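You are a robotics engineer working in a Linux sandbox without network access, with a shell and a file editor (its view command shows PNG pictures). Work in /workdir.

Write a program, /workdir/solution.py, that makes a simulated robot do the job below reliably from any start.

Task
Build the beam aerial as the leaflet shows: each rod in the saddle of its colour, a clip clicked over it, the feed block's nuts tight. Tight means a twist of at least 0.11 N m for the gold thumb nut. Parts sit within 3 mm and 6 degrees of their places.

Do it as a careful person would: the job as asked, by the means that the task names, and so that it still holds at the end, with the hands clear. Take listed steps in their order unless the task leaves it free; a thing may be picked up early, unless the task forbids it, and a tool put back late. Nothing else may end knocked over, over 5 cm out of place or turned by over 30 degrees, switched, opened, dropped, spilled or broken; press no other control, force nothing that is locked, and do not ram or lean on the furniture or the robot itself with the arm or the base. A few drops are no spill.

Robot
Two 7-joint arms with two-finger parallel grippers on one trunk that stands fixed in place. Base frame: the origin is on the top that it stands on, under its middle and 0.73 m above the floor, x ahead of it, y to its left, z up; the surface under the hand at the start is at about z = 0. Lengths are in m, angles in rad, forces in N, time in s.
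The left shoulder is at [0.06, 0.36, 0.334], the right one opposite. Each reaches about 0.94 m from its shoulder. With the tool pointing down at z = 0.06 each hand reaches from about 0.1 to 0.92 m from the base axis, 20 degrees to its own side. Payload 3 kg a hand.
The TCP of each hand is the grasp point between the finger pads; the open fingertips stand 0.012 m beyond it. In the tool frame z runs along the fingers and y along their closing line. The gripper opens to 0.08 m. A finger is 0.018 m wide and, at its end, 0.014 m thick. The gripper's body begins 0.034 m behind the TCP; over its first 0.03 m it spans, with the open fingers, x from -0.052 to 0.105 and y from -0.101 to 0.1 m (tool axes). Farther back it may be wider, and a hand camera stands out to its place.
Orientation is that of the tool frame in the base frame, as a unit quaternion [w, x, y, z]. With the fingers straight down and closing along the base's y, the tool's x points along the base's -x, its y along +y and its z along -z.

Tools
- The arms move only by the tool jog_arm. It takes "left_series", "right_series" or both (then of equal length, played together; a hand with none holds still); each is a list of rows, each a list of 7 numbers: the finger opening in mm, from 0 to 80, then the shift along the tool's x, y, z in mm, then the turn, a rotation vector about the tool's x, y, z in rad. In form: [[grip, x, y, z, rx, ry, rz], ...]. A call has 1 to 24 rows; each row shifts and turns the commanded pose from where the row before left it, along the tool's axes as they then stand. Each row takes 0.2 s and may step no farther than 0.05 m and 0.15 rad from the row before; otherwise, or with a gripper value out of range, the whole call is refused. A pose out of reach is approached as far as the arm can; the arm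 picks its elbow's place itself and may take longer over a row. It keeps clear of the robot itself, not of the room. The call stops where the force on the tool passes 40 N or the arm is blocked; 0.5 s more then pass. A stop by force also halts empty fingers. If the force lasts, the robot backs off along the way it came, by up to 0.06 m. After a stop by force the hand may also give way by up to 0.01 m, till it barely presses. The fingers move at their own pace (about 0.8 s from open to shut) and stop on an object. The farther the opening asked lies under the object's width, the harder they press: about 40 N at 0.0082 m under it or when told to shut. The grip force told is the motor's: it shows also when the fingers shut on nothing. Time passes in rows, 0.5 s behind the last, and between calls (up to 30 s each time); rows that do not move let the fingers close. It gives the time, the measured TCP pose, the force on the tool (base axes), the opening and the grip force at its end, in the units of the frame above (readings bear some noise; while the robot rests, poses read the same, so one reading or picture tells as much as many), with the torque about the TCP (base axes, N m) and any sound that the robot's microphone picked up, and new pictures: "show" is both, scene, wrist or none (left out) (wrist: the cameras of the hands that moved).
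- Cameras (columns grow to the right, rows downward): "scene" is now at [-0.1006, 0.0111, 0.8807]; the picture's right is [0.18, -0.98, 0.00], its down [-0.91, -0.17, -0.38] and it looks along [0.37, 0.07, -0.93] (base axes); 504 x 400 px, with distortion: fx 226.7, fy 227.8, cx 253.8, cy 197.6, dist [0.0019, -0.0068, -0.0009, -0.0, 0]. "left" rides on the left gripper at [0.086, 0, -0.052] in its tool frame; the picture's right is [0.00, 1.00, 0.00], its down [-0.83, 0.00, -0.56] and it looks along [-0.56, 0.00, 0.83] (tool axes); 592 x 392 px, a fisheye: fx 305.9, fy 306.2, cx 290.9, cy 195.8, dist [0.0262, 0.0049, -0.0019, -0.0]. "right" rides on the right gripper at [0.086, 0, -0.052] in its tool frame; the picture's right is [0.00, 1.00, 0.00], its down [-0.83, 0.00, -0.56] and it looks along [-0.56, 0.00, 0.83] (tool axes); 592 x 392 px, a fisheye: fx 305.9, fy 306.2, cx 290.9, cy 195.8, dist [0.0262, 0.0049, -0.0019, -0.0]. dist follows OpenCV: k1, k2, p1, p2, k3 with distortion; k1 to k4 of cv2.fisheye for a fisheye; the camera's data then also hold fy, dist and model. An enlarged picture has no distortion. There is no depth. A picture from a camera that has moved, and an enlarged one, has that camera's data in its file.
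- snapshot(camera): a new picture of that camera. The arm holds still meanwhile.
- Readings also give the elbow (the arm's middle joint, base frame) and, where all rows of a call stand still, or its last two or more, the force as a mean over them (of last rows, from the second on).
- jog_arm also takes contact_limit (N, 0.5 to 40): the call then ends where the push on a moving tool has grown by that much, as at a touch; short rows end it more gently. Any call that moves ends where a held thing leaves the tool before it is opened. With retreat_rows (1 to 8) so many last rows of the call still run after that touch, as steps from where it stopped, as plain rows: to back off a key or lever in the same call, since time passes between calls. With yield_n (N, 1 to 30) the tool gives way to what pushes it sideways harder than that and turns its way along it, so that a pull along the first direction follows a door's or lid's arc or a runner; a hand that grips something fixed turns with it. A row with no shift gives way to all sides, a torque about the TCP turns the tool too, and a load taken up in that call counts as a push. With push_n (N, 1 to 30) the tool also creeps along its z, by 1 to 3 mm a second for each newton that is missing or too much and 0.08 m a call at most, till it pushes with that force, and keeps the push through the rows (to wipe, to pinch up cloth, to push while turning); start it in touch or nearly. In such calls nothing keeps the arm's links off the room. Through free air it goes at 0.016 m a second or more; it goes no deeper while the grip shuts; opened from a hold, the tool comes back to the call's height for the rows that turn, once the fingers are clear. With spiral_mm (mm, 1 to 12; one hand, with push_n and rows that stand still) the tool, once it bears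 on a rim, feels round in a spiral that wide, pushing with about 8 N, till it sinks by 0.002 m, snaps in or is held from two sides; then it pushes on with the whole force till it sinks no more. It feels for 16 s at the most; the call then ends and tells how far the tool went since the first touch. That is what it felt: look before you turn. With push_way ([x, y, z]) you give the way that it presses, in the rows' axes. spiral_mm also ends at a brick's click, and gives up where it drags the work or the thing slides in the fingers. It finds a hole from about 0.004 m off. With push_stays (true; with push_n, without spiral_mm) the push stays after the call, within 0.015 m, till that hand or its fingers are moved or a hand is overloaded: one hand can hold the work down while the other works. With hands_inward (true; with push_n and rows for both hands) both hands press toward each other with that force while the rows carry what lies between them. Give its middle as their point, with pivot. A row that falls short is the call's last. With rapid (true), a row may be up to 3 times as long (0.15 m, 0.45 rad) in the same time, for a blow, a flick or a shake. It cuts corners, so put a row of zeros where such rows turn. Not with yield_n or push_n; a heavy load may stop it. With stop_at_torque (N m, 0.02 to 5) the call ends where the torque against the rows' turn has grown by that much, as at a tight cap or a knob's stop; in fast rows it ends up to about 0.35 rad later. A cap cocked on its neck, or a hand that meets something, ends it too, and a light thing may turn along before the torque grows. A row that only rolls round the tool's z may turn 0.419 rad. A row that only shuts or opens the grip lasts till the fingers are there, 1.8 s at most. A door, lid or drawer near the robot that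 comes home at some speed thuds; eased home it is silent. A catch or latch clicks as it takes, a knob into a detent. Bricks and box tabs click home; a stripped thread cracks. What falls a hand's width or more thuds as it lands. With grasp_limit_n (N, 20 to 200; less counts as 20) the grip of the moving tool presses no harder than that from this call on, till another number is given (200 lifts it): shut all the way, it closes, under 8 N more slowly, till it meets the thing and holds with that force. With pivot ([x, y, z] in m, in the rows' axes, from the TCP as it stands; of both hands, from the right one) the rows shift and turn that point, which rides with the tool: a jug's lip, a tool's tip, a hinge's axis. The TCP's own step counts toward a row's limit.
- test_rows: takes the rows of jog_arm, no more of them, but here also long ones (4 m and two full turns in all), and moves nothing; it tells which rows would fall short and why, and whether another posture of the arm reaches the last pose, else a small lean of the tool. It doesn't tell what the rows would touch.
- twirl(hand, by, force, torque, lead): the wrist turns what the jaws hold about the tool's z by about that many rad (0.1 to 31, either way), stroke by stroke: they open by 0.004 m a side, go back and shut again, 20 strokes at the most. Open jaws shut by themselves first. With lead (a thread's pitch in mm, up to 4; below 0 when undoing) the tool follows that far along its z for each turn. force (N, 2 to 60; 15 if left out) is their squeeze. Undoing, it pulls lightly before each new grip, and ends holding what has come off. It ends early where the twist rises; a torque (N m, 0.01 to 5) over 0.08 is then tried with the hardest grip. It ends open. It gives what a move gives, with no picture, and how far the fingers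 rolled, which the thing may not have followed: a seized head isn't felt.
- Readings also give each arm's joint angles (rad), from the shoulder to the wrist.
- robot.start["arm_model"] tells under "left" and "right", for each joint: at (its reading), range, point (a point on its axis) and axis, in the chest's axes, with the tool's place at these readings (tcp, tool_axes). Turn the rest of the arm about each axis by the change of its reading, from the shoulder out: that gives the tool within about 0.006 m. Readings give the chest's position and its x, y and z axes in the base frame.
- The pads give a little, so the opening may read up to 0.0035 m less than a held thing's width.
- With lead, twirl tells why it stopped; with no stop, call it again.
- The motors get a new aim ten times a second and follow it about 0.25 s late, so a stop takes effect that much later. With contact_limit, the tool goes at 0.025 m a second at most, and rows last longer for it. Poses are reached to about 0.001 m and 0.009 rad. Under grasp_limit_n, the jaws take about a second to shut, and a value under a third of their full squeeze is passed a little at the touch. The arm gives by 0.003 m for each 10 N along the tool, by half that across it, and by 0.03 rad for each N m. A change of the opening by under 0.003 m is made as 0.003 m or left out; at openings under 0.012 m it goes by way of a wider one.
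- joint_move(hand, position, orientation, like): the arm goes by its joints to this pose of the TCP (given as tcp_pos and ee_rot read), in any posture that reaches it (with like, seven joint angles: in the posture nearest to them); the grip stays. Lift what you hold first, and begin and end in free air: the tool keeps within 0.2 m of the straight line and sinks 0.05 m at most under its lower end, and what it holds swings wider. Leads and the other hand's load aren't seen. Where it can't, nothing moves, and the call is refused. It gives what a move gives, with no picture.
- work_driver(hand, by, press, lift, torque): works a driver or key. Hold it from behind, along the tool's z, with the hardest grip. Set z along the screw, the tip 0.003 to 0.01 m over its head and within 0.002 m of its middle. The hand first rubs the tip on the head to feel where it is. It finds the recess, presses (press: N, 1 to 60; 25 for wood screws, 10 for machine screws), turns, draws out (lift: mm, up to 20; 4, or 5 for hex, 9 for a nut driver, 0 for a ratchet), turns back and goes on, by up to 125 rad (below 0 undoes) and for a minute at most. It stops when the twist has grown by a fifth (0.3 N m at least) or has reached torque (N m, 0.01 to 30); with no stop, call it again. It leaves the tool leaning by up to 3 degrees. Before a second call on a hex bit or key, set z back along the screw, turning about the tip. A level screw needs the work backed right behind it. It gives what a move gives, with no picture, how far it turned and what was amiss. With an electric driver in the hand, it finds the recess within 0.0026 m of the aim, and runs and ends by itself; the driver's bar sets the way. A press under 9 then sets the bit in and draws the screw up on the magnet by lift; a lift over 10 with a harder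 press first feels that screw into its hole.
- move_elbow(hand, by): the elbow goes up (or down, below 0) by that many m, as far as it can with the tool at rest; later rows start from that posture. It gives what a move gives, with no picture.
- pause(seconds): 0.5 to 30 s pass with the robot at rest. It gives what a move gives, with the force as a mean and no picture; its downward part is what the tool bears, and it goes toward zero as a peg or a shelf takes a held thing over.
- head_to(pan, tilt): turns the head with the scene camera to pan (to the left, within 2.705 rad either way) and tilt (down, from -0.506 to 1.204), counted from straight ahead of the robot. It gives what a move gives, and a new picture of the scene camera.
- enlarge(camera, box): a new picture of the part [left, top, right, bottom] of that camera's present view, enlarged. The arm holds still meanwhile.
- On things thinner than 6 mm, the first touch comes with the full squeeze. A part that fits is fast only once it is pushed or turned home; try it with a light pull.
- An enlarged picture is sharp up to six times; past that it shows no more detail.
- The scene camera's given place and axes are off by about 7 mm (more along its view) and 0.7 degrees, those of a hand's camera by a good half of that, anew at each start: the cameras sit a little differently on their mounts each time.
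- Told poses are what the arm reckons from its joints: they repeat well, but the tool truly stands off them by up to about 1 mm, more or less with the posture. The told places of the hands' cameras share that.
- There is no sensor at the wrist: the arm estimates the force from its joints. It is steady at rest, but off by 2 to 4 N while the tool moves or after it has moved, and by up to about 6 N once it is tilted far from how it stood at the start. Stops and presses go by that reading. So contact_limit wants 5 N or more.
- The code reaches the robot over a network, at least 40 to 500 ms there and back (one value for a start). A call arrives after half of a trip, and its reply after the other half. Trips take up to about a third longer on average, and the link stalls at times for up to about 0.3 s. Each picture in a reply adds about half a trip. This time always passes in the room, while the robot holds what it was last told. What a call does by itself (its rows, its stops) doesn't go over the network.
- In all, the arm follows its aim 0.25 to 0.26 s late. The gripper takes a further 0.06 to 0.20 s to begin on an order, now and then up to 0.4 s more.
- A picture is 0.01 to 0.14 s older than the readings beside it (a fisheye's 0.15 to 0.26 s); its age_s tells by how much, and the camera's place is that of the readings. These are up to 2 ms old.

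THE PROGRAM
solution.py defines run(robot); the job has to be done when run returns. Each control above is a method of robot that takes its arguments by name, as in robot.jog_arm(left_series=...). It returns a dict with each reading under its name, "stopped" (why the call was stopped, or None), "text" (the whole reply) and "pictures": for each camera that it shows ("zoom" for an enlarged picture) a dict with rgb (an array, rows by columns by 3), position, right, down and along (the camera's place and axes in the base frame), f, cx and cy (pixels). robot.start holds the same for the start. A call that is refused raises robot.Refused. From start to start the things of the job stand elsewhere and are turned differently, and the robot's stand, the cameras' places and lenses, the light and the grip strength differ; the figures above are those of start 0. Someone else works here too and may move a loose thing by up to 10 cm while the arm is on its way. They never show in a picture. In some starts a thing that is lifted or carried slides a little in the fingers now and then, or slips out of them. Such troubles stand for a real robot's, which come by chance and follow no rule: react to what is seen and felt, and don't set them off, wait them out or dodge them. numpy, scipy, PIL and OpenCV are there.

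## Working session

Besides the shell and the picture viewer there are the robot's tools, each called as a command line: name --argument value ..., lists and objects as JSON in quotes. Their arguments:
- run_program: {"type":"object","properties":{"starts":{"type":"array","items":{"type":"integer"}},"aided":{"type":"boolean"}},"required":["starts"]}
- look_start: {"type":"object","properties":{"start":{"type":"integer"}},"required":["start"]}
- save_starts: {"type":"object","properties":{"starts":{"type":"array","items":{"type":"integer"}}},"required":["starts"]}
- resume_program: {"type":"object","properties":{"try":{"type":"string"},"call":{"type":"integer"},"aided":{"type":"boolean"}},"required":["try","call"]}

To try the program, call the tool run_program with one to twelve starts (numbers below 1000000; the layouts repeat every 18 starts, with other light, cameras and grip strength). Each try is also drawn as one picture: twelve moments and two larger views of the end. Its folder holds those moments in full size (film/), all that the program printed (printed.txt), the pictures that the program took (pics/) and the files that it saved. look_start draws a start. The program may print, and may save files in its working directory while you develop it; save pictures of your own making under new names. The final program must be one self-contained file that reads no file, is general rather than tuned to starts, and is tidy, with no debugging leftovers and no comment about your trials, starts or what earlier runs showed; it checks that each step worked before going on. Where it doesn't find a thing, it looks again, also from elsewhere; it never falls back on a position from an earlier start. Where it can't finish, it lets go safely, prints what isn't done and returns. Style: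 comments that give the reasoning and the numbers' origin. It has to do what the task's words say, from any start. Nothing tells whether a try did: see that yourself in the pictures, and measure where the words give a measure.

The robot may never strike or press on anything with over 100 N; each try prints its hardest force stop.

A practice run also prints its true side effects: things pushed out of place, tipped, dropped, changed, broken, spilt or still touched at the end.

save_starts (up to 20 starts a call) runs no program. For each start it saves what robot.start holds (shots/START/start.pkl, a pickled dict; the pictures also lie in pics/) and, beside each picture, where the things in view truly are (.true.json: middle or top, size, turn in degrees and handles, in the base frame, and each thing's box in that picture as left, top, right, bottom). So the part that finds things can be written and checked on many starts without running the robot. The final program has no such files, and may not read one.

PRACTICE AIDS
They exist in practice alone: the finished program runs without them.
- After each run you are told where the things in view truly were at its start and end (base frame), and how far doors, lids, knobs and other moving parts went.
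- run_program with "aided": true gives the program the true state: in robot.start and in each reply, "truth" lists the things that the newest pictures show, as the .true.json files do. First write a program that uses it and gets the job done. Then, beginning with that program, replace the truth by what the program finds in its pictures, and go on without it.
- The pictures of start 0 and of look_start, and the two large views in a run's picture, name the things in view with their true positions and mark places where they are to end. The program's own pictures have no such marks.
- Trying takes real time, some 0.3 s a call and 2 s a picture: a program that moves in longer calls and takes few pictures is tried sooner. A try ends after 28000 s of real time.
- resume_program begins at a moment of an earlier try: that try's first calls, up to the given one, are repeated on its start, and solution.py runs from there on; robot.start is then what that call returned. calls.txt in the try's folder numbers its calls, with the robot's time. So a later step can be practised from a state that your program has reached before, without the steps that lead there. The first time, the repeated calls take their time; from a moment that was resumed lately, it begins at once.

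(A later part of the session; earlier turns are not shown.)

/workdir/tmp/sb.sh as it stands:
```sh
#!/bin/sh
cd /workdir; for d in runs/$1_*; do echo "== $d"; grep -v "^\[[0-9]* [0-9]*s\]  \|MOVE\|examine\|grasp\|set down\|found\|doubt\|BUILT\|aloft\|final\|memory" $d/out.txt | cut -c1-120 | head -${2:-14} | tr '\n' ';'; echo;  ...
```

run_program --starts '[3015,3019,4000,4001,4002,4003,4004,4005,4006,4007,4008,4009]'

```text
start 3015: the program ran to its end; ended at 1243 s after 558 calls; force stops 0; side effects: none; picture: runs/041_start3015/film.png
truly, at the start (base frame, m): red aerial rod middle [0.266, 0.2, 0.007], turned -14.0 degrees; orange aerial rod middle [0.301, -0.425, 0.007], turned 22.0 degrees; yellow aerial rod middle [0.398, -0.405, 0.007], turned -1.0 degrees; green aerial rod middle [0.492, 0.228, 0.007], turned 99.0 degrees; blue aerial rod middle [0.314, 0.011, 0.007], turned -112.0 degrees; purple aerial rod middle [0.341, 0.407, 0.007], turned 100.0 degrees; black feed block middle [0.469, -0.211, 0.007], turned 48.0 degrees; white saddle clip middle [0.404, 0.282, 0.008], turned 140.0 degrees; white saddle clip middle [0.302, -0.095, 0.008], turned -14.0 degrees; white saddle clip middle [0.459, 0.097, 0.008], turned -89.0 degrees; white saddle clip middle [0.18, 0.16, 0.008], turned -116.0 degrees; white saddle clip middle [0.513, 0.098, 0.008], turned -111.0 degrees; white saddle clip middle [0.174, 0.015, 0.008], turned 178.0 degrees; gold thumb nut middle [0.351, -0.093, 0.007], turned -138.0 degrees; gold thumb nut middle [0.215, -0.202, 0.007], turned 82.0 degrees; aerial leaflet middle [0.667, -0.022, 0.133], turned -90.0 degrees
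truly, at the end (base frame, m): red aerial rod middle [0.38, 0.235, 0.061], turned 90.0 degrees; orange aerial rod middle [0.38, 0.075, 0.061], turned 90.0 degrees; yellow aerial rod middle [0.38, 0.008, 0.061], turned 90.0 degrees; green aerial rod middle [0.38, -0.059, 0.061], turned 90.0 degrees; blue aerial rod middle [0.38, -0.126, 0.061], turned -89.0 degrees; purple aerial rod middle [0.38, -0.193, 0.061], turned 91.0 degrees; black feed block middle [0.38, 0.156, 0.059], turned -90.0 degrees; white saddle clip middle [0.38, 0.235, 0.062], turned 90.0 degrees; white saddle clip middle [0.38, 0.075, 0.062], turned -90.0 degrees; white saddle clip middle [0.38, -0.059, 0.062], turned -89.0 degrees; white saddle clip middle [0.38, -0.193, 0.062], turned 90.0 degrees; white saddle clip middle [0.38, -0.126, 0.062], turned 90.0 degrees; white saddle clip middle [0.38, 0.008, 0.062], turned -90.0 degrees; gold thumb nut middle [0.38, 0.133, 0.072], turned -71.0 degrees; gold thumb nut middle [0.38, 0.177, 0.072], turned 59.0 degrees

start 3019: the program ran to its end; ended at 1361 s after 542 calls; force stops 0; side effects: none; picture: runs/041_start3019/film.png
truly, at the start (base frame, m): red aerial rod middle [0.537, 0.372, 0.007], turned -140.0 degrees; orange aerial rod middle [0.144, -0.111, 0.007], turned 40.0 degrees; yellow aerial rod middle [0.22, -0.215, 0.007], turned 154.0 degrees; green aerial rod middle [0.512, 0.522, 0.007], turned -131.0 degrees; blue aerial rod middle [0.022, 0.156, 0.007], turned -37.0 degrees; purple aerial rod middle [0.536, 0.153, 0.007], turned -164.0 degrees; black feed block middle [0.337, -0.022, 0.007], turned -44.0 degrees; white saddle clip middle [0.675, 0.376, 0.008], turned -35.0 degrees; white saddle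 clip middle [0.31, 0.177, 0.008], turned 63.0 degrees; white saddle clip middle [0.446, 0.147, 0.008], turned -44.0 degrees; white saddle clip middle [0.359, 0.201, 0.008], turned -120.0 degrees; white saddle clip middle [0.039, -0.136, 0.008], turned 3.0 degrees; white saddle clip middle [0.242, -0.101, 0.008], turned 145.0 degrees; gold thumb nut middle [0.165, 0.233, 0.007], turned 13.0 degrees; gold thumb nut middle [0.453, -0.034, 0.007], turned -30.0 degrees; aerial leaflet middle [0.563, -0.111, 0.133], turned -135.0 degrees
truly, at the end (base frame, m): red aerial rod middle [0.505, 0.251, 0.061], turned -135.0 degrees; orange aerial rod middle [0.393, 0.138, 0.061], turned 45.0 degrees; yellow aerial rod middle [0.345, 0.09, 0.061], turned -134.0 degrees; green aerial rod middle [0.297, 0.043, 0.061], turned -135.0 degrees; blue aerial rod middle [0.25, -0.004, 0.061], turned -135.0 degrees; purple aerial rod middle [0.203, -0.051, 0.061], turned -135.0 degrees; black feed block middle [0.449, 0.195, 0.059], turned 45.0 degrees; white saddle clip middle [0.298, 0.043, 0.062], turned -135.0 degrees; white saddle clip middle [0.392, 0.138, 0.062], turned 45.0 degrees; white saddle clip middle [0.345, 0.09, 0.062], turned -135.0 degrees; white saddle clip middle [0.506, 0.251, 0.062], turned 45.0 degrees; white saddle clip middle [0.203, -0.052, 0.062], turned -135.0 degrees; white saddle clip middle [0.25, -0.004, 0.062], turned -135.0 degrees; gold thumb nut middle [0.433, 0.179, 0.072], turned -135.0 degrees; gold thumb nut middle [0.465, 0.21, 0.072], turned -67.0 degrees

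start 4000: the program ran to its end; ended at 1170 s after 525 calls; force stops 0; side effects: none; picture: runs/041_start4000/film.png
truly, at the start (base frame, m): red aerial rod middle [0.37, 0.4, 0.007], turned -71.0 degrees; orange aerial rod middle [0.116, -0.134, 0.007], turned -6.0 degrees; yellow aerial rod middle [0.208, -0.194, 0.007], turned 151.0 degrees; green aerial rod middle [0.179, 0.187, 0.007], turned -80.0 degrees; blue aerial rod middle [0.276, -0.338, 0.007], turned -62.0 degrees; purple aerial rod middle [0.306, 0.224, 0.007], turned -27.0 degrees; black feed block middle [0.439, -0.058, 0.007], turned 166.0 degrees; white saddle clip middle [0.513, 0.075, 0.008], turned -85.0 degrees; white saddle clip middle [0.226, -0.025, 0.008], turned 146.0 degrees; white saddle clip middle [0.396, 0.312, 0.008], turned 115.0 degrees; white saddle clip middle [0.344, 0.074, 0.008], turned 28.0 degrees; white saddle clip middle [0.236, 0.036, 0.008], turned 132.0 degrees; white saddle clip middle [0.368, -0.252, 0.008], turned -177.0 degrees; gold thumb nut middle [0.312, -0.034, 0.007], turned -111.0 degrees; gold thumb nut middle [0.287, -0.164, 0.007], turned 8.0 degrees; aerial leaflet middle [0.677, 0.02, 0.133], turned -90.0 degrees
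truly, at the end (base frame, m): red aerial rod middle [0.38, 0.236, 0.061], turned -90.0 degrees; orange aerial rod middle [0.38, 0.075, 0.061], turned 90.0 degrees; yellow aerial rod middle [0.38, 0.008, 0.061], turned 90.0 degrees; green aerial rod middle [0.38, -0.058, 0.061], turned -90.0 degrees; blue aerial rod middle [0.38, -0.126, 0.061], turned -90.0 degrees; purple aerial rod middle [0.38, -0.193, 0.061], turned -90.0 degrees; black feed block middle [0.38, 0.155, 0.059], turned -90.0 degrees; white saddle clip middle [0.38, 0.075, 0.062], turned 90.0 degrees; white saddle clip middle [0.38, -0.059, 0.062], turned 90.0 degrees; white saddle clip middle [0.38, -0.193, 0.062], turned 90.0 degrees; white saddle clip middle [0.38, 0.235, 0.062], turned 90.0 degrees; white saddle clip middle [0.38, 0.008, 0.062], turned -90.0 degrees; white saddle clip middle [0.38, -0.126, 0.062], turned -90.0 degrees; gold thumb nut middle [0.38, 0.177, 0.072], turned -136.0 degrees

start 4001: the program ran to its end; ended at 1272 s after 519 calls; force stops 0; side effects: none; picture: runs/041_start4001/film.png
truly, at the start (base frame, m): red aerial rod middle [0.497, 0.278, 0.007], turned -148.0 degrees; orange aerial rod middle [0.452, -0.437, 0.007], turned -62.0 degrees; yellow aerial rod middle [0.381, -0.566, 0.007], turned -121.0 degrees; green aerial rod middle [0.329, 0.302, 0.007], turned 45.0 degrees; blue aerial rod middle [0.206, -0.474, 0.007], turned 159.0 degrees; purple aerial rod middle [0.292, 0.093, 0.007], turned 167.0 degrees; black feed block middle [0.438, -0.069, 0.007], turned -2.0 degrees; white saddle clip middle [0.138, 0.058, 0.008], turned -74.0 degrees; white saddle clip middle [0.121, -0.129, 0.008], turned 134.0 degrees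; white saddle clip middle [0.253, -0.323, 0.008], turned 70.0 degrees; white saddle clip middle [0.535, -0.076, 0.008], turned 139.0 degrees; white saddle clip middle [0.449, -0.221, 0.008], turned 0.0 degrees; white saddle clip middle [0.288, -0.263, 0.008], turned -120.0 degrees; gold thumb nut middle [0.319, -0.057, 0.007], turned 6.0 degrees; gold thumb nut middle [0.179, -0.076, 0.007], turned 7.0 degrees; aerial leaflet middle [0.677, -0.08, 0.133], turned -90.0 degrees
truly, at the end (base frame, m): red aerial rod middle [0.38, 0.135, 0.061], turned -90.0 degrees; orange aerial rod middle [0.38, -0.025, 0.061], turned -90.0 degrees; yellow aerial rod middle [0.38, -0.092, 0.061], turned -90.0 degrees; green aerial rod middle [0.38, -0.159, 0.061], turned 90.0 degrees; blue aerial rod middle [0.38, -0.226, 0.061], turned -90.0 degrees; purple aerial rod middle [0.38, -0.293, 0.061], turned 90.0 degrees; black feed block middle [0.38, 0.055, 0.059], turned -90.0 degrees; white saddle clip middle [0.38, -0.293, 0.062], turned -90.0 degrees; white saddle clip middle [0.38, -0.226, 0.062], turned -90.0 degrees; white saddle clip middle [0.38, -0.025, 0.062], turned 90.0 degrees; white saddle clip middle [0.38, -0.159, 0.062], turned 90.0 degrees; white saddle clip middle [0.38, -0.092, 0.062], turned 90.0 degrees; white saddle clip middle [0.38, 0.135, 0.062], turned -90.0 degrees; gold thumb nut middle [0.38, 0.077, 0.072], turned -18.0 degrees; gold thumb nut middle [0.38, 0.033, 0.072], turned 12.0 degrees

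start 4002: the program ran to its end; ended at 1406 s after 622 calls; force stops 0; side effects: none; picture: runs/041_start4002/film.png
truly, at the start (base frame, m): red aerial rod middle [0.412, 0.315, 0.007], turned 76.0 degrees; orange aerial rod middle [0.403, -0.483, 0.007], turned 81.0 degrees; yellow aerial rod middle [0.373, -0.29, 0.007], turned -31.0 degrees; green aerial rod middle [0.487, 0.252, 0.007], turned -84.0 degrees; blue aerial rod middle [0.271, -0.057, 0.007], turned 88.0 degrees; purple aerial rod middle [0.098, 0.097, 0.007], turned -71.0 degrees; black feed block middle [0.36, 0.041, 0.007], turned -121.0 degrees; white saddle clip middle [0.132, 0.252, 0.008], turned -36.0 degrees; white saddle clip middle [0.231, 0.22, 0.008], turned -18.0 degrees; white saddle clip middle [0.301, 0.246, 0.008], turned 166.0 degrees; white saddle clip middle [0.193, -0.224, 0.008], turned -123.0 degrees; white saddle clip middle [0.126, 0.022, 0.008], turned -109.0 degrees; white saddle clip middle [0.169, -0.097, 0.008], turned -174.0 degrees; gold thumb nut middle [0.386, -0.098, 0.007], turned 168.0 degrees; gold thumb nut middle [0.435, -0.139, 0.007], turned -9.0 degrees; aerial leaflet middle [0.586, -0.04, 0.133], turned -87.0 degrees
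truly, at the end (base frame, m): red aerial rod middle [0.33, 0.185, 0.061], turned 90.0 degrees; orange aerial rod middle [0.33, 0.025, 0.061], turned 90.0 degrees; yellow aerial rod middle [0.33, -0.042, 0.061], turned -90.0 degrees; green aerial rod middle [0.33, -0.109, 0.061], turned -90.0 degrees; blue aerial rod middle [0.33, -0.176, 0.061], turned 90.0 degrees; purple aerial rod middle [0.33, -0.243, 0.061], turned -90.0 degrees; black feed block middle [0.33, 0.105, 0.059], turned -90.0 degrees; white saddle clip middle [0.33, 0.025, 0.062], turned 90.0 degrees; white saddle clip middle [0.33, -0.176, 0.062], turned 90.0 degrees; white saddle clip middle [0.33, -0.243, 0.062], turned 90.0 degrees; white saddle clip middle [0.33, 0.185, 0.062], turned -90.0 degrees; white saddle clip middle [0.33, -0.109, 0.062], turned -90.0 degrees; white saddle clip middle [0.33, -0.042, 0.062], turned -89.0 degrees; gold thumb nut middle [0.33, 0.127, 0.072], turned 135.0 degrees; gold thumb nut middle [0.33, 0.083, 0.072], turned -37.0 degrees

start 4003: the program ran to its end; ended at 1291 s after 561 calls; force stops 0; side effects: none; picture: runs/041_start4003/film.png
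truly, at the start (base frame, m): red aerial rod middle [0.214, 0.17, 0.007], turned 134.0 degrees; orange aerial rod middle [0.422, -0.475, 0.007], turned -42.0 degrees; yellow aerial rod middle [0.638, -0.348, 0.007], turned 63.0 degrees; green aerial rod middle [0.126, 0.241, 0.007], turned 135.0 degrees; blue aerial rod middle [0.218, -0.342, 0.007], turned 47.0 degrees; purple aerial rod middle [0.126, -0.024, 0.007], turned 111.0 degrees; black feed block middle [0.274, -0.089, 0.007], turned -130.0 degrees; white saddle clip middle [0.18, -0.184, 0.008], turned -29.0 degrees; white saddle clip middle [0.425, -0.074, 0.008], turned 68.0 degrees; white saddle clip middle [0.345, -0.011, 0.008], turned 158.0 degrees; white saddle clip middle [0.391, -0.264, 0.008], turned -149.0 degrees; white saddle clip middle [0.288, -0.271, 0.008], turned -93.0 degrees; white saddle clip middle [0.746, -0.203, 0.008], turned -160.0 degrees; gold thumb nut middle [0.574, -0.226, 0.007], turned 122.0 degrees; gold thumb nut middle [0.458, -0.037, 0.007], turned -35.0 degrees; aerial leaflet middle [0.563, 0.077, 0.133], turned -40.0 degrees
truly, at the end (base frame, m): red aerial rod middle [0.244, 0.011, 0.061], turned 135.0 degrees; orange aerial rod middle [0.357, -0.102, 0.061], turned -45.0 degrees; yellow aerial rod middle [0.405, -0.15, 0.061], turned 135.0 degrees; green aerial rod middle [0.452, -0.197, 0.061], turned 135.0 degrees; blue aerial rod middle [0.499, -0.244, 0.061], turned 135.0 degrees; purple aerial rod middle [0.547, -0.292, 0.061], turned 135.0 degrees; black feed block middle [0.301, -0.045, 0.059], turned 135.0 degrees; white saddle clip middle [0.452, -0.197, 0.062], turned -45.0 degrees; white saddle clip middle [0.404, -0.15, 0.062], turned 135.0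 degrees; white saddle clip middle [0.244, 0.011, 0.062], turned -45.0 degrees; white saddle clip middle [0.357, -0.103, 0.062], turned -45.0 degrees; white saddle clip middle [0.499, -0.245, 0.062], turned 135.0 degrees; white saddle clip middle [0.547, -0.292, 0.062], turned -45.0 degrees; gold thumb nut middle [0.316, -0.062, 0.072], turned 115.0 degrees; gold thumb nut middle [0.285, -0.03, 0.072], turned -44.0 degrees

start 4004: the program ran to its end; ended at 1567 s after 737 calls; force stops 0; side effects: none; picture: runs/041_start4004/film.png
truly, at the start (base frame, m): red aerial rod middle [0.534, 0.202, 0.007], turned 27.0 degrees; orange aerial rod middle [0.223, -0.511, 0.007], turned 138.0 degrees; yellow aerial rod middle [0.455, -0.2, 0.007], turned -19.0 degrees; green aerial rod middle [0.321, 0.17, 0.007], turned 80.0 degrees; blue aerial rod middle [0.328, -0.395, 0.007], turned 7.0 degrees; purple aerial rod middle [0.2, -0.059, 0.007], turned -29.0 degrees; black feed block middle [0.473, 0.042, 0.007], turned -111.0 degrees; white saddle clip middle [0.299, 0.09, 0.008], turned 68.0 degrees; white saddle clip middle [0.077, -0.234, 0.008], turned -66.0 degrees; white saddle clip middle [0.189, 0.058, 0.008], turned -55.0 degrees; white saddle clip middle [0.229, -0.174, 0.008], turned 4.0 degrees; white saddle clip middle [0.148, -0.268, 0.008], turned -6.0 degrees; white saddle clip middle [0.345, -0.119, 0.008], turned -135.0 degrees; gold thumb nut middle [0.666, -0.388, 0.007], turned 83.0 degrees; gold thumb nut middle [0.505, -0.355, 0.007], turned 67.0 degrees; masking tape middle [0.68, 0.37, 0.013], turned -90.0 degrees
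truly, at the end (base frame, m): red aerial rod middle [0.38, 0.085, 0.061], turned 90.0 degrees; orange aerial rod middle [0.38, -0.075, 0.061], turned 90.0 degrees; yellow aerial rod middle [0.38, -0.142, 0.061], turned 90.0 degrees; green aerial rod middle [0.38, -0.209, 0.061], turned 90.0 degrees; blue aerial rod middle [0.38, -0.276, 0.061], turned -90.0 degrees; purple aerial rod middle [0.38, -0.343, 0.061], turned -90.0 degrees; black feed block middle [0.38, 0.005, 0.059], turned 90.0 degrees; white saddle clip middle [0.38, -0.075, 0.062], turned -90.0 degrees; white saddle clip middle [0.38, -0.276, 0.062], turned 90.0 degrees; white saddle clip middle [0.38, -0.343, 0.062], turned 90.0 degrees; white saddle clip middle [0.38, -0.142, 0.062], turned -90.0 degrees; white saddle clip middle [0.38, -0.209, 0.062], turned 91.0 degrees; white saddle clip middle [0.38, 0.085, 0.062], turned 90.0 degrees

start 4005: the program ran to its end; ended at 1381 s after 637 calls; force stops 0; side effects: none; picture: runs/041_start4005/film.png
truly, at the start (base frame, m): red aerial rod middle [0.266, 0.2, 0.007], turned -14.0 degrees; orange aerial rod middle [0.301, -0.425, 0.007], turned 22.0 degrees; yellow aerial rod middle [0.398, -0.405, 0.007], turned -1.0 degrees; green aerial rod middle [0.492, 0.228, 0.007], turned 99.0 degrees; blue aerial rod middle [0.314, 0.011, 0.007], turned -112.0 degrees; purple aerial rod middle [0.341, 0.407, 0.007], turned 100.0 degrees; black feed block middle [0.469, -0.211, 0.007], turned 48.0 degrees; white saddle clip middle [0.404, 0.282, 0.008], turned 140.0 degrees; white saddle clip middle [0.302, -0.095, 0.008], turned -14.0 degrees; white saddle clip middle [0.459, 0.097, 0.008], turned -89.0 degrees; white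 saddle clip middle [0.18, 0.16, 0.008], turned -116.0 degrees; white saddle clip middle [0.513, 0.098, 0.008], turned -111.0 degrees; white saddle clip middle [0.174, 0.015, 0.008], turned 178.0 degrees; gold thumb nut middle [0.351, -0.093, 0.007], turned -138.0 degrees; gold thumb nut middle [0.215, -0.202, 0.007], turned 82.0 degrees; aerial leaflet middle [0.667, -0.022, 0.133], turned -90.0 degrees
truly, at the end (base frame, m): red aerial rod middle [0.379, 0.235, 0.061], turned 90.0 degrees; orange aerial rod middle [0.38, 0.075, 0.061], turned 89.0 degrees; yellow aerial rod middle [0.38, 0.008, 0.061], turned 90.0 degrees; green aerial rod middle [0.38, -0.059, 0.061], turned 90.0 degrees; blue aerial rod middle [0.38, -0.126, 0.061], turned -90.0 degrees; purple aerial rod middle [0.38, -0.192, 0.061], turned 90.0 degrees; black feed block middle [0.38, 0.155, 0.059], turned -90.0 degrees; white saddle clip middle [0.38, 0.235, 0.062], turned 90.0 degrees; white saddle clip middle [0.38, 0.008, 0.062], turned 90.0 degrees; white saddle clip middle [0.38, 0.075, 0.062], turned -90.0 degrees; white saddle clip middle [0.38, -0.193, 0.062], turned 90.0 degrees; white saddle clip middle [0.38, -0.059, 0.062], turned -90.0 degrees; white saddle clip middle [0.38, -0.126, 0.062], turned -90.0 degrees; gold thumb nut middle [0.38, 0.133, 0.072], turned -72.0 degrees; gold thumb nut middle [0.38, 0.177, 0.072], turned 59.0 degrees

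start 4006: the program ran to its end; ended at 1298 s after 553 calls; force stops 0; side effects: none; picture: runs/041_start4006/film.png
truly, at the start (base frame, m): red aerial rod middle [0.477, 0.09, 0.007], turned 165.0 degrees; orange aerial rod middle [0.475, -0.469, 0.007], turned -3.0 degrees; yellow aerial rod middle [0.152, -0.207, 0.007], turned -72.0 degrees; green aerial rod middle [0.153, 0.118, 0.007], turned -37.0 degrees; blue aerial rod middle [0.287, -0.457, 0.007], turned 135.0 degrees; purple aerial rod middle [0.44, 0.339, 0.007], turned 160.0 degrees; black feed block middle [0.354, -0.095, 0.007], turned -135.0 degrees; white saddle clip middle [0.135, -0.001, 0.008], turned 155.0 degrees; white saddle clip middle [0.537, 0.016, 0.008], turned -82.0 degrees; white saddle clip middle [0.227, -0.045, 0.008], turned 0.0 degrees; white saddle clip middle [0.441, -0.262, 0.008], turned -2.0 degrees; white saddle clip middle [0.245, -0.271, 0.008], turned -143.0 degrees; white saddle clip middle [0.348, 0.07, 0.008], turned -83.0 degrees; gold thumb nut middle [0.485, -0.141, 0.007], turned -89.0 degrees; gold thumb nut middle [0.297, 0.124, 0.007], turned -60.0 degrees; aerial leaflet middle [0.677, -0.03, 0.133], turned -90.0 degrees
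truly, at the end (base frame, m): red aerial rod middle [0.38, 0.185, 0.061], turned -90.0 degrees; orange aerial rod middle [0.38, 0.025, 0.061], turned 90.0 degrees; yellow aerial rod middle [0.38, -0.042, 0.061], turned -90.0 degrees; green aerial rod middle [0.38, -0.109, 0.061], turned -90.0 degrees; blue aerial rod middle [0.38, -0.176, 0.061], turned 90.0 degrees; purple aerial rod middle [0.38, -0.243, 0.061], turned 90.0 degrees; black feed block middle [0.38, 0.105, 0.059], turned -90.0 degrees; white saddle clip middle [0.38, 0.025, 0.062], turned -90.0 degrees; white saddle clip middle [0.38, -0.243, 0.062], turned -90.0 degrees; white saddle clip middle [0.38, -0.109, 0.062], turned 90.0 degrees; white saddle clip middle [0.38, -0.042, 0.062], turned 90.0 degrees; white saddle clip middle [0.38, -0.176, 0.062], turned 90.0 degrees; white saddle clip middle [0.38, 0.185, 0.062], turned -90.0 degrees; gold thumb nut middle [0.38, 0.127, 0.072], turned -44.0 degrees; gold thumb nut middle [0.38, 0.083, 0.072], turned 119.0 degrees

start 4007: the program ran to its end; ended at 1496 s after 592 calls; force stops 0; side effects: none; picture: runs/041_start4007/film.png
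truly, at the start (base frame, m): red aerial rod middle [0.184, -0.029, 0.007], turned -6.0 degrees; orange aerial rod middle [0.54, -0.583, 0.007], turned -54.0 degrees; yellow aerial rod middle [0.156, -0.564, 0.007], turned -18.0 degrees; green aerial rod middle [0.427, 0.231, 0.007], turned -144.0 degrees; blue aerial rod middle [0.272, -0.4, 0.007], turned 43.0 degrees; purple aerial rod middle [0.487, -0.005, 0.007], turned 118.0 degrees; black feed block middle [0.474, -0.214, 0.007], turned -151.0 degrees; white saddle clip middle [0.248, -0.21, 0.008], turned 44.0 degrees; white saddle clip middle [0.282, -0.153, 0.008], turned 58.0 degrees; white saddle clip middle [0.35, -0.141, 0.008], turned 83.0 degrees; white saddle clip middle [0.284, -0.254, 0.008], turned 8.0 degrees; white saddle clip middle [0.345, -0.565, 0.008], turned -172.0 degrees; white saddle clip middle [0.262, -0.297, 0.008], turned -28.0 degrees; gold thumb nut middle [0.389, -0.496, 0.007], turned 167.0 degrees; gold thumb nut middle [0.479, -0.353, 0.007], turned 87.0 degrees; masking tape middle [0.68, 0.32, 0.013], turned -90.0 degrees
truly, at the end (base frame, m): red aerial rod middle [0.38, 0.035, 0.061], turned 90.0 degrees; orange aerial rod middle [0.38, -0.125, 0.061], turned 90.0 degrees; yellow aerial rod middle [0.38, -0.192, 0.061], turned 90.0 degrees; green aerial rod middle [0.381, -0.259, 0.061], turned 90.0 degrees; blue aerial rod middle [0.381, -0.326, 0.061], turned 90.0 degrees; purple aerial rod middle [0.38, -0.393, 0.061], turned 90.0 degrees; black feed block middle [0.38, -0.044, 0.059], turned -90.0 degrees; white saddle clip middle [0.38, 0.035, 0.062], turned 90.0 degrees; white saddle clip middle [0.38, -0.393, 0.062], turned -90.0 degrees; white saddle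 clip middle [0.38, -0.326, 0.062], turned 90.0 degrees; white saddle clip middle [0.38, -0.125, 0.062], turned 89.0 degrees; white saddle clip middle [0.38, -0.259, 0.062], turned -90.0 degrees; white saddle clip middle [0.38, -0.192, 0.062], turned -90.0 degrees; gold thumb nut middle [0.38, -0.067, 0.072], turned -179.0 degrees; gold thumb nut middle [0.38, -0.023, 0.072], turned 93.0 degrees

start 4008: the program ran to its end; ended at 1328 s after 595 calls; force stops 0; side effects: none; picture: runs/041_start4008/film.png
truly, at the start (base frame, m): red aerial rod middle [0.141, 0.133, 0.007], turned 152.0 degrees; orange aerial rod middle [0.248, -0.447, 0.007], turned -14.0 degrees; yellow aerial rod middle [0.226, -0.007, 0.007], turned 4.0 degrees; green aerial rod middle [0.363, 0.297, 0.007], turned 90.0 degrees; blue aerial rod middle [0.453, -0.363, 0.007], turned 45.0 degrees; purple aerial rod middle [0.333, 0.217, 0.007], turned -110.0 degrees; black feed block middle [0.405, 0.053, 0.007], turned 151.0 degrees; white saddle clip middle [0.435, -0.084, 0.008], turned -8.0 degrees; white saddle clip middle [0.143, -0.111, 0.008], turned -177.0 degrees; white saddle clip middle [0.235, -0.21, 0.008], turned -122.0 degrees; white saddle clip middle [0.383, -0.1, 0.008], turned 154.0 degrees; white saddle clip middle [0.242, -0.131, 0.008], turned 110.0 degrees; white saddle clip middle [0.239, -0.297, 0.008], turned 177.0 degrees; gold thumb nut middle [0.457, -0.275, 0.007], turned 109.0 degrees; aerial leaflet middle [0.616, 0.008, 0.133], turned -91.0 degrees; tape measure middle [0.64, -0.51, 0.033], turned -120.0 degrees
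truly, at the end (base frame, m): red aerial rod middle [0.33, 0.185, 0.061], turned 90.0 degrees; orange aerial rod middle [0.33, 0.025, 0.061], turned 90.0 degrees; yellow aerial rod middle [0.33, -0.041, 0.061], turned -90.0 degrees; green aerial rod middle [0.33, -0.109, 0.061], turned 90.0 degrees; blue aerial rod middle [0.33, -0.176, 0.061], turned 90.0 degrees; purple aerial rod middle [0.33, -0.243, 0.061], turned 90.0 degrees; black feed block middle [0.33, 0.106, 0.059], turned 90.0 degrees; white saddle clip middle [0.33, -0.176, 0.062], turned -90.0 degrees; white saddle clip middle [0.33, -0.243, 0.062], turned -90.0 degrees; white saddle clip middle [0.33, 0.185, 0.062], turned -90.0 degrees; white saddle clip middle [0.33, -0.042, 0.062], turned 90.0 degrees; white saddle clip middle [0.33, -0.109, 0.062], turned -90.0 degrees; white saddle clip middle [0.33, 0.025, 0.062], turned -90.0 degrees; gold thumb nut middle [0.33, 0.083, 0.072], turned 67.0 degrees; gold thumb nut middle [0.33, 0.127, 0.072], turned 86.0 degrees

start 4009: the program ran to its end; ended at 1527 s after 585 calls; force stops 0; side effects: none; picture: runs/041_start4009/film.png
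truly, at the start (base frame, m): red aerial rod middle [0.537, 0.372, 0.007], turned -140.0 degrees; orange aerial rod middle [0.144, -0.111, 0.007], turned 40.0 degrees; yellow aerial rod middle [0.22, -0.215, 0.007], turned 154.0 degrees; green aerial rod middle [0.512, 0.522, 0.007], turned -131.0 degrees; blue aerial rod middle [0.022, 0.156, 0.007], turned -37.0 degrees; purple aerial rod middle [0.536, 0.153, 0.007], turned -164.0 degrees; black feed block middle [0.337, -0.022, 0.007], turned -44.0 degrees; white saddle clip middle [0.675, 0.376, 0.008], turned -35.0 degrees; white saddle clip middle [0.31, 0.177, 0.008], turned 63.0 degrees; white saddle clip middle [0.446, 0.147, 0.008], turned -44.0 degrees; white saddle clip middle [0.359, 0.201, 0.008], turned -120.0 degrees; white saddle clip middle [0.039, -0.136, 0.008], turned 3.0 degrees; white saddle clip middle [0.242, -0.101, 0.008], turned 145.0 degrees; gold thumb nut middle [0.165, 0.233, 0.007], turned 13.0 degrees; gold thumb nut middle [0.453, -0.034, 0.007], turned -30.0 degrees; aerial leaflet middle [0.563, -0.111, 0.133], turned -135.0 degrees
truly, at the end (base frame, m): red aerial rod middle [0.506, 0.251, 0.061], turned -135.0 degrees; orange aerial rod middle [0.393, 0.138, 0.061], turned 45.0 degrees; yellow aerial rod middle [0.345, 0.091, 0.061], turned -135.0 degrees; green aerial rod middle [0.298, 0.043, 0.061], turned -135.0 degrees; blue aerial rod middle [0.25, -0.004, 0.061], turned -135.0 degrees; purple aerial rod middle [0.202, -0.052, 0.061], turned 45.0 degrees; black feed block middle [0.45, 0.195, 0.059], turned 45.0 degrees; white saddle clip middle [0.345, 0.091, 0.062], turned -135.0 degrees; white saddle clip middle [0.25, -0.004, 0.062], turned 45.0 degrees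; white saddle clip middle [0.506, 0.251, 0.062], turned -135.0 degrees; white saddle clip middle [0.392, 0.138, 0.062], turned -135.0 degrees; white saddle clip middle [0.203, -0.052, 0.062], turned -135.0 degrees; white saddle clip middle [0.298, 0.043, 0.062], turned -135.0 degrees; gold thumb nut middle [0.433, 0.179, 0.072], turned -48.0 degrees; gold thumb nut middle [0.465, 0.21, 0.072], turned -54.0 degrees
```

```bash
cd /workdir/tmp; ./sb.sh 041 2>&1 | cut -c1-420; cat o_mc0.txt o_mc1.txt | wc -l; cat o_mc0.txt o_mc1.txt | grep -E "BAD|NOROUTE|\] \[.*\] \[" | grep -v "OK.*rake" | cut -c1-150
```

```text
== runs/041_start3015
[558 1242s] The aerial is built.;
== runs/041_start3019
[542 1357s] The aerial is built.;
== runs/041_start4000
[525 1168s] The aerial is built.;
== runs/041_start4001
[519 1268s] The aerial is built.;
== runs/041_start4002
[46 99s] feed block: the jaws didn't shut on the part as they should;[47 99s] feed block: the clip part isn't where it was seen;[327 927s] purple rod: the part doesn't go into its seat;[622 1404s] The aerial is built.;
== runs/041_start4003
[59 133s] feed block: the jaws didn't shut on the part as they should;[60 133s] feed block: the purple part isn't where it was seen;[407 1010s] clip on the green rod: seen from close by, the part lies too awkwardly;[561 1289s] Not done: purple rod;
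== runs/041_start4004
[281 821s] blue rod: the jaws didn't shut on the part as they should;[282 821s] blue rod: the blue part isn't where it was seen;[298 856s] blue rod: the part slipped out of the fingers;[510 1228s] clip on the blue rod: the jaws didn't shut on the part as they should;[511 1228s] clip on the blue rod: the clip part isn't where it was seen;[542 1274s] clip on the blue rod: no way for the right arm;[565 1301s] clip on th
== runs/041_start4005
[380 962s] clip on the orange rod: the orange rod isn't in its place;[389 983s] orange rod: the orange part isn't where it was seen;[444 1068s] clip on the yellow rod: the part slipped out of the fingers;[637 1379s] The aerial is built.;
== runs/041_start4006
[81 172s] feed block: the part slipped out of the fingers;[553 1296s] The aerial is built.;
== runs/041_start4007
[171 536s] thumb nut 2: the part slipped out of the fingers;[241 829s] orange rod: the part slipped out of the fingers;[592 1492s] The aerial is built.;
== runs/041_start4008
[445 1083s] clip on the green rod: the part slipped out of the fingers;[595 1327s] The aerial is built.;
== runs/041_start4009
[69 158s] feed block: the jaws didn't shut on the part as they should;[70 158s] feed block: the clip part isn't where it was seen;[585 1522s] The aerial is built.;
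400
34 16 purple BAD [ 0.66 -0.32] 1 lee 0.06 7 1 FAIL neither hand can get at the part
46 10 yellow BAD [0.39 0.18] 0 lee 0.01 22 1 FAIL neither hand can get at the part
58 4 yellow BAD [ 0.72 -0.22] 0 lee 0.05 19 1 FAIL neither hand can get at the part
74 2 blue BAD [0.4  0.07] -1 lee 0.02 13 1 FAIL neither hand can get at the part
96 6 orange BAD [0.36 0.12] 0 lee 0.03 21 1 FAIL neither hand can get at the part
112 4 blue BAD [0.69 0.28] 1 lee 0.09 5 1 FAIL neither hand can get at the part
148 4 purple BAD [0.42 0.22] 0 lee 0.04 11 1 FAIL neither hand can get at the part
194 14 red BAD [ 0.71 -0.31] -1 lee 0.04 17 1 FAIL neither hand can get at the part
210 12 blue BAD [0.67 0.29] -1 lee 0.04 14 4 purL>0.9/l18 rake purL+0.2 FAIL neither hand can get at the part [0.63 0.26] [0.63 0.26]
264 12 purple BAD [ 0.31 -0.18] 0 lee 0.02 8 1 FAIL neither hand can get at the part
294 6 purple BAD [0.36 0.08] 0 lee 0.03 14 1 FAIL neither hand can get at the part
223 7 green BAD [0.32 0.01] -1 lee 0.05 87 1 FAIL neither hand can get at the part
291 3 purple BAD [0.36 0.03] 1 lee 0.01 18 1 FAIL neither hand can get at the part
337 13 blue BAD [0.45 0.22] -1 lee 0.01 16 1 FAIL neither hand can get at the part
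```

```bash
cd /workdir; grep -h -E "recentre" runs/041_*/out.txt | sed 's/^\[[0-9]* [0-9]*s\] *recentre//' | tr -d '[]' | awk '{x=sqrt($1*$1+$2*$2); if(x>mx)mx=x; if($3>mz)mz=$3; if($3<nz)nz=$3; n++; if($4>t1)t1=$4; if(t0==""||$4<t0)t0=$4} END{print n,"xy max",mx,"z",nz,mz,"thread",t0,t1}'; grep -h "twirl" runs/041*/out.txt | sed 's/^\[[0-9]* [0-9]*s\] *//' | sed -E 's/[0-9]+\.[0-9]+/X/g; s/strokes: [0-9]+/strokes: N/' | sort | uniq -c; grep -h "torque asked" runs/041*/out.txt | sed -E 's/.*rolled: ([0-9.]+).*/\1/' | sort -n | tr '\n' ' '; grep -h -A1 recentre runs/041_*/out.txt | grep -c "stopped in row"; grep -E "recentre|twirl" runs/041_start3015/out.txt | cut -c1-150; grep -c . runs/041_start3015/printed.txt; cat runs/041_start3015/printed.txt | head
```

```text
96 xy max 3.51283 z -1.1256 4.2186 thread 4.3 5.4
     96 . twirl fingers rolled: X | strokes: N
     24 . twirl fingers rolled: X | strokes: N | stopped: the twist at the wrist rose to the torque asked for
5.166 5.515 5.655 5.655 5.672 5.672 5.829 5.847 5.847 5.847 5.847 5.934 5.934 6.021 6.109 6.161 6.178 6.196 6.213 6.283 6.301 6.318 6.475 6.545 0
[133 280s]    . twirl fingers rolled: 7.994 | strokes: 4
[133 280s]   recentre [-0.8     0.5     4.2186] 4.3
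[135 310s]    . twirl fingers rolled: 7.994 | strokes: 4
[135 310s]   recentre [-0.9     0.2     0.8372] 4.3
[137 349s]    . twirl fingers rolled: 7.994 | strokes: 4
[137 349s]   recentre [-0.7     0.1     0.2558] 4.3
[139 379s]    . twirl fingers rolled: 7.994 | strokes: 4
[139 379s]   recentre [-0.8     0.      1.7744] 4.3
[141 414s]    . twirl fingers rolled: 5.672 | strokes: 4 | stopped: the twist at the wrist rose to the torque asked for
[169 486s]    . twirl fingers rolled: 7.994 | strokes: 4
[169 486s]   recentre [-0.1    -1.4    -0.2814] 4.8
[171 525s]    . twirl fingers rolled: 7.994 | strokes: 4
[171 525s]   recentre [-0.4    -1.1    -0.6628] 4.8
[173 555s]    . twirl fingers rolled: 7.994 | strokes: 4
[173 555s]   recentre [-0.1    -1.2    -0.1442] 4.8
[175 593s]    . twirl fingers rolled: 7.994 | strokes: 4
[175 593s]   recentre [-0.1    -1.5     0.7744] 4.8
[177 621s]    . twirl fingers rolled: 5.166 | strokes: 4 | stopped: the twist at the wrist rose to the torque asked for
0
```

```bash
cd /workdir; echo 4003; grep -E "final" runs/041_start4003/out.txt | cut -c1-120; grep -h "final" runs/0[34]*/out.txt | awk '{print $5}' | sort -n | head -8 | tr '\n' ' '; echo; echo 4005; grep -v aloft runs/041_start4005/out.txt | awk -F'[][ ]' '$2>=372 && $2<=412' | grep -v snapshot | cut -c1-190 | head -40; echo 4002;  grep -v aloft runs/041_start4002/out.txt | awk -F'[][ ]' '$2>=295 && $2<=345' | grep -v snapshot | cut -c1-200 | head -40
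```

```text
4003
[561 1289s] final red 0.87 [-0.0904  0.2243] 0.1
[561 1289s] final orange 0.85 [ 0.1719 -0.8929] 0.0
[561 1289s] final yellow 0.85 [1.0496 0.0421] 0.1
[561 1289s] final green 0.86 [1.3118 0.7613] 0.1
[561 1289s] final blue 0.87 [1.4949 0.1828] 0.1
[561 1289s] final purple 0.83 [2.98   0.6337] 0.2
0.73 0.78 0.79 0.79 0.79 0.79 0.79 0.81 
4005
[373 950s]   boom 0.68 [-0.0123  0.1872  0.2214] -0.018935598487048497
[373 950s]   grip 0.89 [-0.0565  0.0952 -0.152 ] [-0.1898  0.2244 -0.1649] | slid 0.88 [ 0.0186  0.0939 -0.1957] [-0.1898  0.2513 -0.1651]
[373 950s]   in place orange 0.83 [0.1126 0.4318 2.5601] 11.0
[378 959s]    . jog_arm stopped in row 7 (right hand): the force on the tool changed by as much as was asked; the commanded pose now lies on the row's line, as far along as the tool got
[378 959s] set down [ 0.0167 -0.0999 -3.    ]
[380 962s] clip on the orange rod: the orange rod isn't in its place
[384 967s] doubt orange 0.38 [0.362  0.1222 0.0069]
[385 967s] doubt orange 0.28 [0.4068 0.1305 0.0069]
[387 967s] doubt orange 0.38 [0.3613 0.1223 0.0069]
[387 967s] found orange 0.44 [0.3711 0.125  0.0069] [0. 0. 1.]
[387 967s] MOVE orange right [ 0.4585 -0.3716  0.0069] 1.85 [0.3711 0.125  0.0069] [ 0.5733 -0.0286 -0.8188]
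[389 983s] examine orange right 0.0 False 0.02
[389 983s] orange rod: the orange part isn't where it was seen
[390 983s] MOVE orange right [ 0.4585 -0.3416  0.0069] 0.53 [0.3793 0.0749 0.0647] [-0.0733 -0.001  -0.9973]
[392 988s] examine orange right 0.49 (array([ 0.3177, -0.4836, -0.2879]), array([0.6061, 0.1874, 0.773 ])) 0.74
[392 988s] MOVE orange right [ 0.4585 -0.3416  0.0069] 0.12 [0.3796 0.0744 0.0645] [-0.0732 -0.0011 -0.9973]
[396 994s] grasp orange 0.0044 0.006 [-0.0794 -0.1924 -0.2846]
[401 1004s]    . jog_arm stopped in row 7 (right hand): the force on the tool changed by as much as was asked; the commanded pose now lies on the row's line, as far along as the tool got
[401 1004s] set down [ 0.1471 -0.1152 -1.7499]
[403 1006s] MOVE orange right seat 0.13 [ 0.4585 -0.3416  0.0069] [-0. -0. -1.]
[405 1008s] examine orange right 0.69 (array([-2.3771, -0.4633, -0.    ]), array([0., 0., 1.])) 0.82
[405 1008s] MOVE orange right seat -0.21 [ 0.4561 -0.3421  0.0069] [-0. -0. -1.]
[409 1014s] grasp orange 0.0126 0.014 [ 0.374  -0.3434  0.6   ]
4002
[296 872s]    . jog_arm stopped in row 6 (right hand): the force on the tool changed by as much as was asked; the commanded pose now lies on the row's line, as far along as the tool got
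[296 872s] set down [0.86   0.3737 0.0517]
[298 875s] MOVE purple right seat 0.55 [0.1398 0.1485 0.0069] [-0.1922 -0.147  -0.9703]
[300 877s] examine purple right 0.61 (array([1.1646, 1.5091, 0.    ]), array([0., 0., 1.])) 0.88
[300 877s] MOVE purple right seat 0.55 [0.1409 0.15   0.0069] [-0.1931 -0.1457 -0.9703]
[304 883s] grasp purple 0.0129 0.014 [ 1.4229 -0.3744 -0.0624]
[308 889s]   boom 0.61 [-0.5387 -0.51   -0.2389] 0.007680229958585596
[308 889s]   grip 0.76 [1.4605 0.8955 0.0585] [ 0.1577 -0.7598 -0.4283] | slid 0.68 [-1.5425  0.7051  2.295 ] [ 0.2488 -8.8857 -0.6079]
[309 892s]    . jog_arm stopped in row 10 (right hand): the force on the tool changed by as much as was asked; the commanded pose now lies on the row's line, as far along as the tool got
[309 892s]   lowered purple 5.6 [-0.2171  0.4888]
[312 894s]   boom 0.61 [-0.5853 -0.2836 -0.2068] 0.0011074945457665306
[312 894s]   grip 0.74 [0.0404 0.0275 0.0442] [ 0.2398  0.6028 -0.546 ] | slid 0.67 [-3.1027  0.2253  3.8156] [  0.1263 -12.2737  -0.196 ]
[313 896s]    . jog_arm stopped in row 10 (right hand): the force on the tool changed by as much as was asked; the commanded pose now lies on the row's line, as far along as the tool got
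[313 896s]   lowered purple 6.1 [0.3289 0.2577]
[314 904s]    . jog_arm the right tool went since the first touch: [-0.0015, -0.0013, -0.0031] | stopped in row 8 (right hand): it sank and bears again, or is held from two sides; the commanded pose i
[314 904s]   spiral 2.5
[317 906s]   boom 0.62 [-0.5155 -0.2488 -0.2803] 0.02359824161755041
[317 906s]   grip 0.74 [-0.1371  0.1713  0.0149] [0.0229 0.0877 0.0843] | slid 0.72 [-0.1554  0.171   1.3822] [-0.0254 -1.0927  0.0751]
[318 909s]    . jog_arm stopped in row 10 (right hand): the force on the tool changed by as much as was asked; the commanded pose now lies on the row's line, as far along as the tool got
[318 909s]   lowered purple 5.6 [-0.0915  0.1958]
[319 915s]    . jog_arm the right tool went since the first touch: [-0.0001, -0.0009, -0.0029] | stopped in row 8 (right hand): it sank and bears again, or is held from two sides; the commanded pose i
[319 915s]   spiral 2.4
[325 924s]    . jog_arm stopped in row 6 (right hand): the force on the tool changed by as much as was asked; the commanded pose now lies on the row's line, as far along as the tool got
[325 924s] set down [ 0.3229 -0.0744 -0.6624]
[327 927s] purple rod: the part doesn't go into its seat
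[327 927s] MOVE purple right seat 0.55 [0.1409 0.15   0.0069] [-0.1931 -0.1457 -0.9703]
[328 927s] examine purple right 0.61 (array([-0.8433, -0.0918,  0.    ]), array([0., 0., 1.])) 0.87
[328 927s] MOVE purple right seat 0.55 [0.1401 0.1499 0.0069] [-0.1919 -0.1473 -0.9703]
[332 933s] grasp purple 0.0129 0.014 [-0.3239 -0.2957 -0.6624]
[336 939s]   boom 0.6 [-0.4046 -0.4324 -0.2073] 0.015641864044710012
[336 939s]   grip 0.72 [ 1.0002  0.8747 -0.1369] [ 0.0746 -0.7174 -0.0677] | slid 0.73 [ 1.6657  0.8528 -1.8734] [ 0.0955  0.7103 -0.0563]
[337 942s]    . jog_arm stopped in row 12 (right hand): the force on the tool changed by as much as was asked; the commanded pose now lies on the row's line, as far along as the tool got
[337 942s]   lowered purple 3.9 [0.3045 0.4579]
[340 944s]   boom 0.62 [-0.429  -0.6656 -0.1873] 0.025264772555303027
[340 944s]   grip 0.75 [ 0.3583  0.043  -0.1269] [ 0.0991 -0.2788 -0.156 ] | slid 0.74 [ 0.8037  0.0401 -0.389 ] [ 0.114   0.0545 -0.1574]
[341 948s]    . jog_arm stopped in row 13 (right hand): the force on the tool changed by as much as was asked; the commanded pose now lies on the row's line, as far along as the tool got
[341 948s]   lowered purple 0.9 [-0.2434 -0.0447]
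[344 950s]   boom 0.61 [-0.8521 -0.4226 -0.2267] -0.0001399468135616523
[344 950s]   in place purple 0.81 [-0.2313 -0.5394  1.0237] 0.4
[344 950s] BUILT purple rod
```

```bash
cd /workdir; grep -v aloft runs/041_start4004/out.txt | awk -F'[][ ]' '$2>=505 && $2<=660' | grep -v -E "snapshot|doubt|grip |boom " | cut -c1-170 | uniq -f2 -c | head -60
```

```text
      1 [508 1225s] grasp clip 0.0 0.0206 [ 0.2609 -0.0398 -0.4609]
      1 [510 1228s] clip on the blue rod: the jaws didn't shut on the part as they should
      1 [510 1228s] MOVE clip left [0.4886 0.2273 0.008 ] 1.82 [ 0.076  -0.2335  0.008 ] [ 0.0183 -0.4754 -0.8796]
      1 [511 1228s] examine clip left 0.0 False 0.01
      1 [511 1228s] clip on the blue rod: the clip part isn't where it was seen
      1 [514 1236s] found clip 0.65 [ 0.2929 -0.3538  0.008 ] [0. 1. 0.]
      1 [514 1236s] MOVE clip right [ 0.519  -0.4626  0.008 ] 3.64 [ 0.2929 -0.3538  0.008 ] [ 0.176   0.2426 -0.954 ]
     12 [518 1249s]    REFUSED joint_move it found no way there; nothing moved
      1 [542 1274s] clip on the blue rod: no way for the right arm
      1 [542 1274s] MOVE clip right [ 0.519  -0.4626  0.008 ] 2.65 [ 0.2929 -0.3538  0.008 ] [ 0.176   0.2426 -0.954 ]
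     12 [543 1274s]    REFUSED joint_move it found no way there; nothing moved
      1 [565 1301s] clip on the blue rod: no way for the right arm
      1 [565 1301s] MOVE clip right [ 0.519  -0.4626  0.008 ] 3.27 [ 0.2929 -0.3538  0.008 ] [ 0.2229  0.2606 -0.9393]
     12 [567 1308s]    REFUSED joint_move it found no way there; nothing moved
      1 [591 1331s] clip on the blue rod: no way for the right arm
      1 [591 1331s] MOVE clip right [ 0.519  -0.4626  0.008 ] 3.39 [ 0.2929 -0.3538  0.008 ] [ 0.259   0.2724 -0.9267]
     12 [592 1331s]    REFUSED joint_move it found no way there; nothing moved
      1 [611 1352s] clip on the blue rod: no way for the right arm
      1 [611 1352s] MOVE clip right [ 0.519  -0.4626  0.008 ] 3.39 [ 0.2929 -0.3538  0.008 ] [ 0.1748  0.4425 -0.8796]
      1 [614 1359s] examine clip right 0.72 (array([-0.1833,  1.8386,  2.31  ]), array([ 0.,  0., -1.])) 0.28
      1 [614 1359s] MOVE clip right [ 0.519  -0.4626  0.0103] 3.17 [ 0.2928 -0.3519  0.0103] [ 0.2117  0.4412 -0.8721]
      1 [618 1370s] grasp clip 0.0298 0.027 [-0.0906 -0.9181  0.995 ]
      5 [622 1378s]    REFUSED joint_move it found no way there; nothing moved
      1 [631 1390s]    . jog_arm heard: thud | stopped in row 4 (right hand): the held thing left the tool; the commanded pose is now the measured one
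      1 [631 1390s] clip on the blue rod: the part slipped out of the fingers
      1 [636 1400s] found clip 0.64 [ 0.5605 -0.6048  0.008 ] [0. 1. 0.]
      1 [636 1400s] MOVE clip right [ 0.459  -0.4927  0.008 ] 0.3 [ 0.5605 -0.6048  0.008 ] [ 0.  0. -1.]
      1 [638 1406s] examine clip right 0.81 (array([-0.6896,  0.1892,  0.    ]), array([0., 1., 0.])) 0.91
      1 [638 1406s] MOVE clip right [ 0.459  -0.4927  0.008 ] -0.3 [ 0.5598 -0.6046  0.008 ] [ 0.  0. -1.]
      1 [642 1414s] grasp clip 0.0266 0.027 [-0.0088  0.3733 -0.    ]
      1 [647 1422s]    . jog_arm stopped in row 5 (right hand): the force on the tool changed by as much as was asked; the commanded pose now lies on the row's line, as far along
      1 [647 1422s] set down [-0.1162  0.5793  0.2   ]
      1 [649 1425s] MOVE clip right [ 0.459  -0.4927  0.0103] 0.22 [ 0.459  -0.4927  0.008 ] [-0.7148  0.2754 -0.6428]
      1 [651 1428s] examine clip right 0.71 (array([ 0.9812, -0.681 ,  0.    ]), array([0., 1., 0.])) 0.94
      1 [651 1428s] MOVE clip right [ 0.459  -0.4927  0.0103] -0.2 [ 0.46   -0.4934  0.008 ] [-0.7155  0.2737 -0.6428]
      1 [655 1434s] grasp clip 0.0262 0.027200000000000002 [-0.222   0.7331  0.    ]
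```

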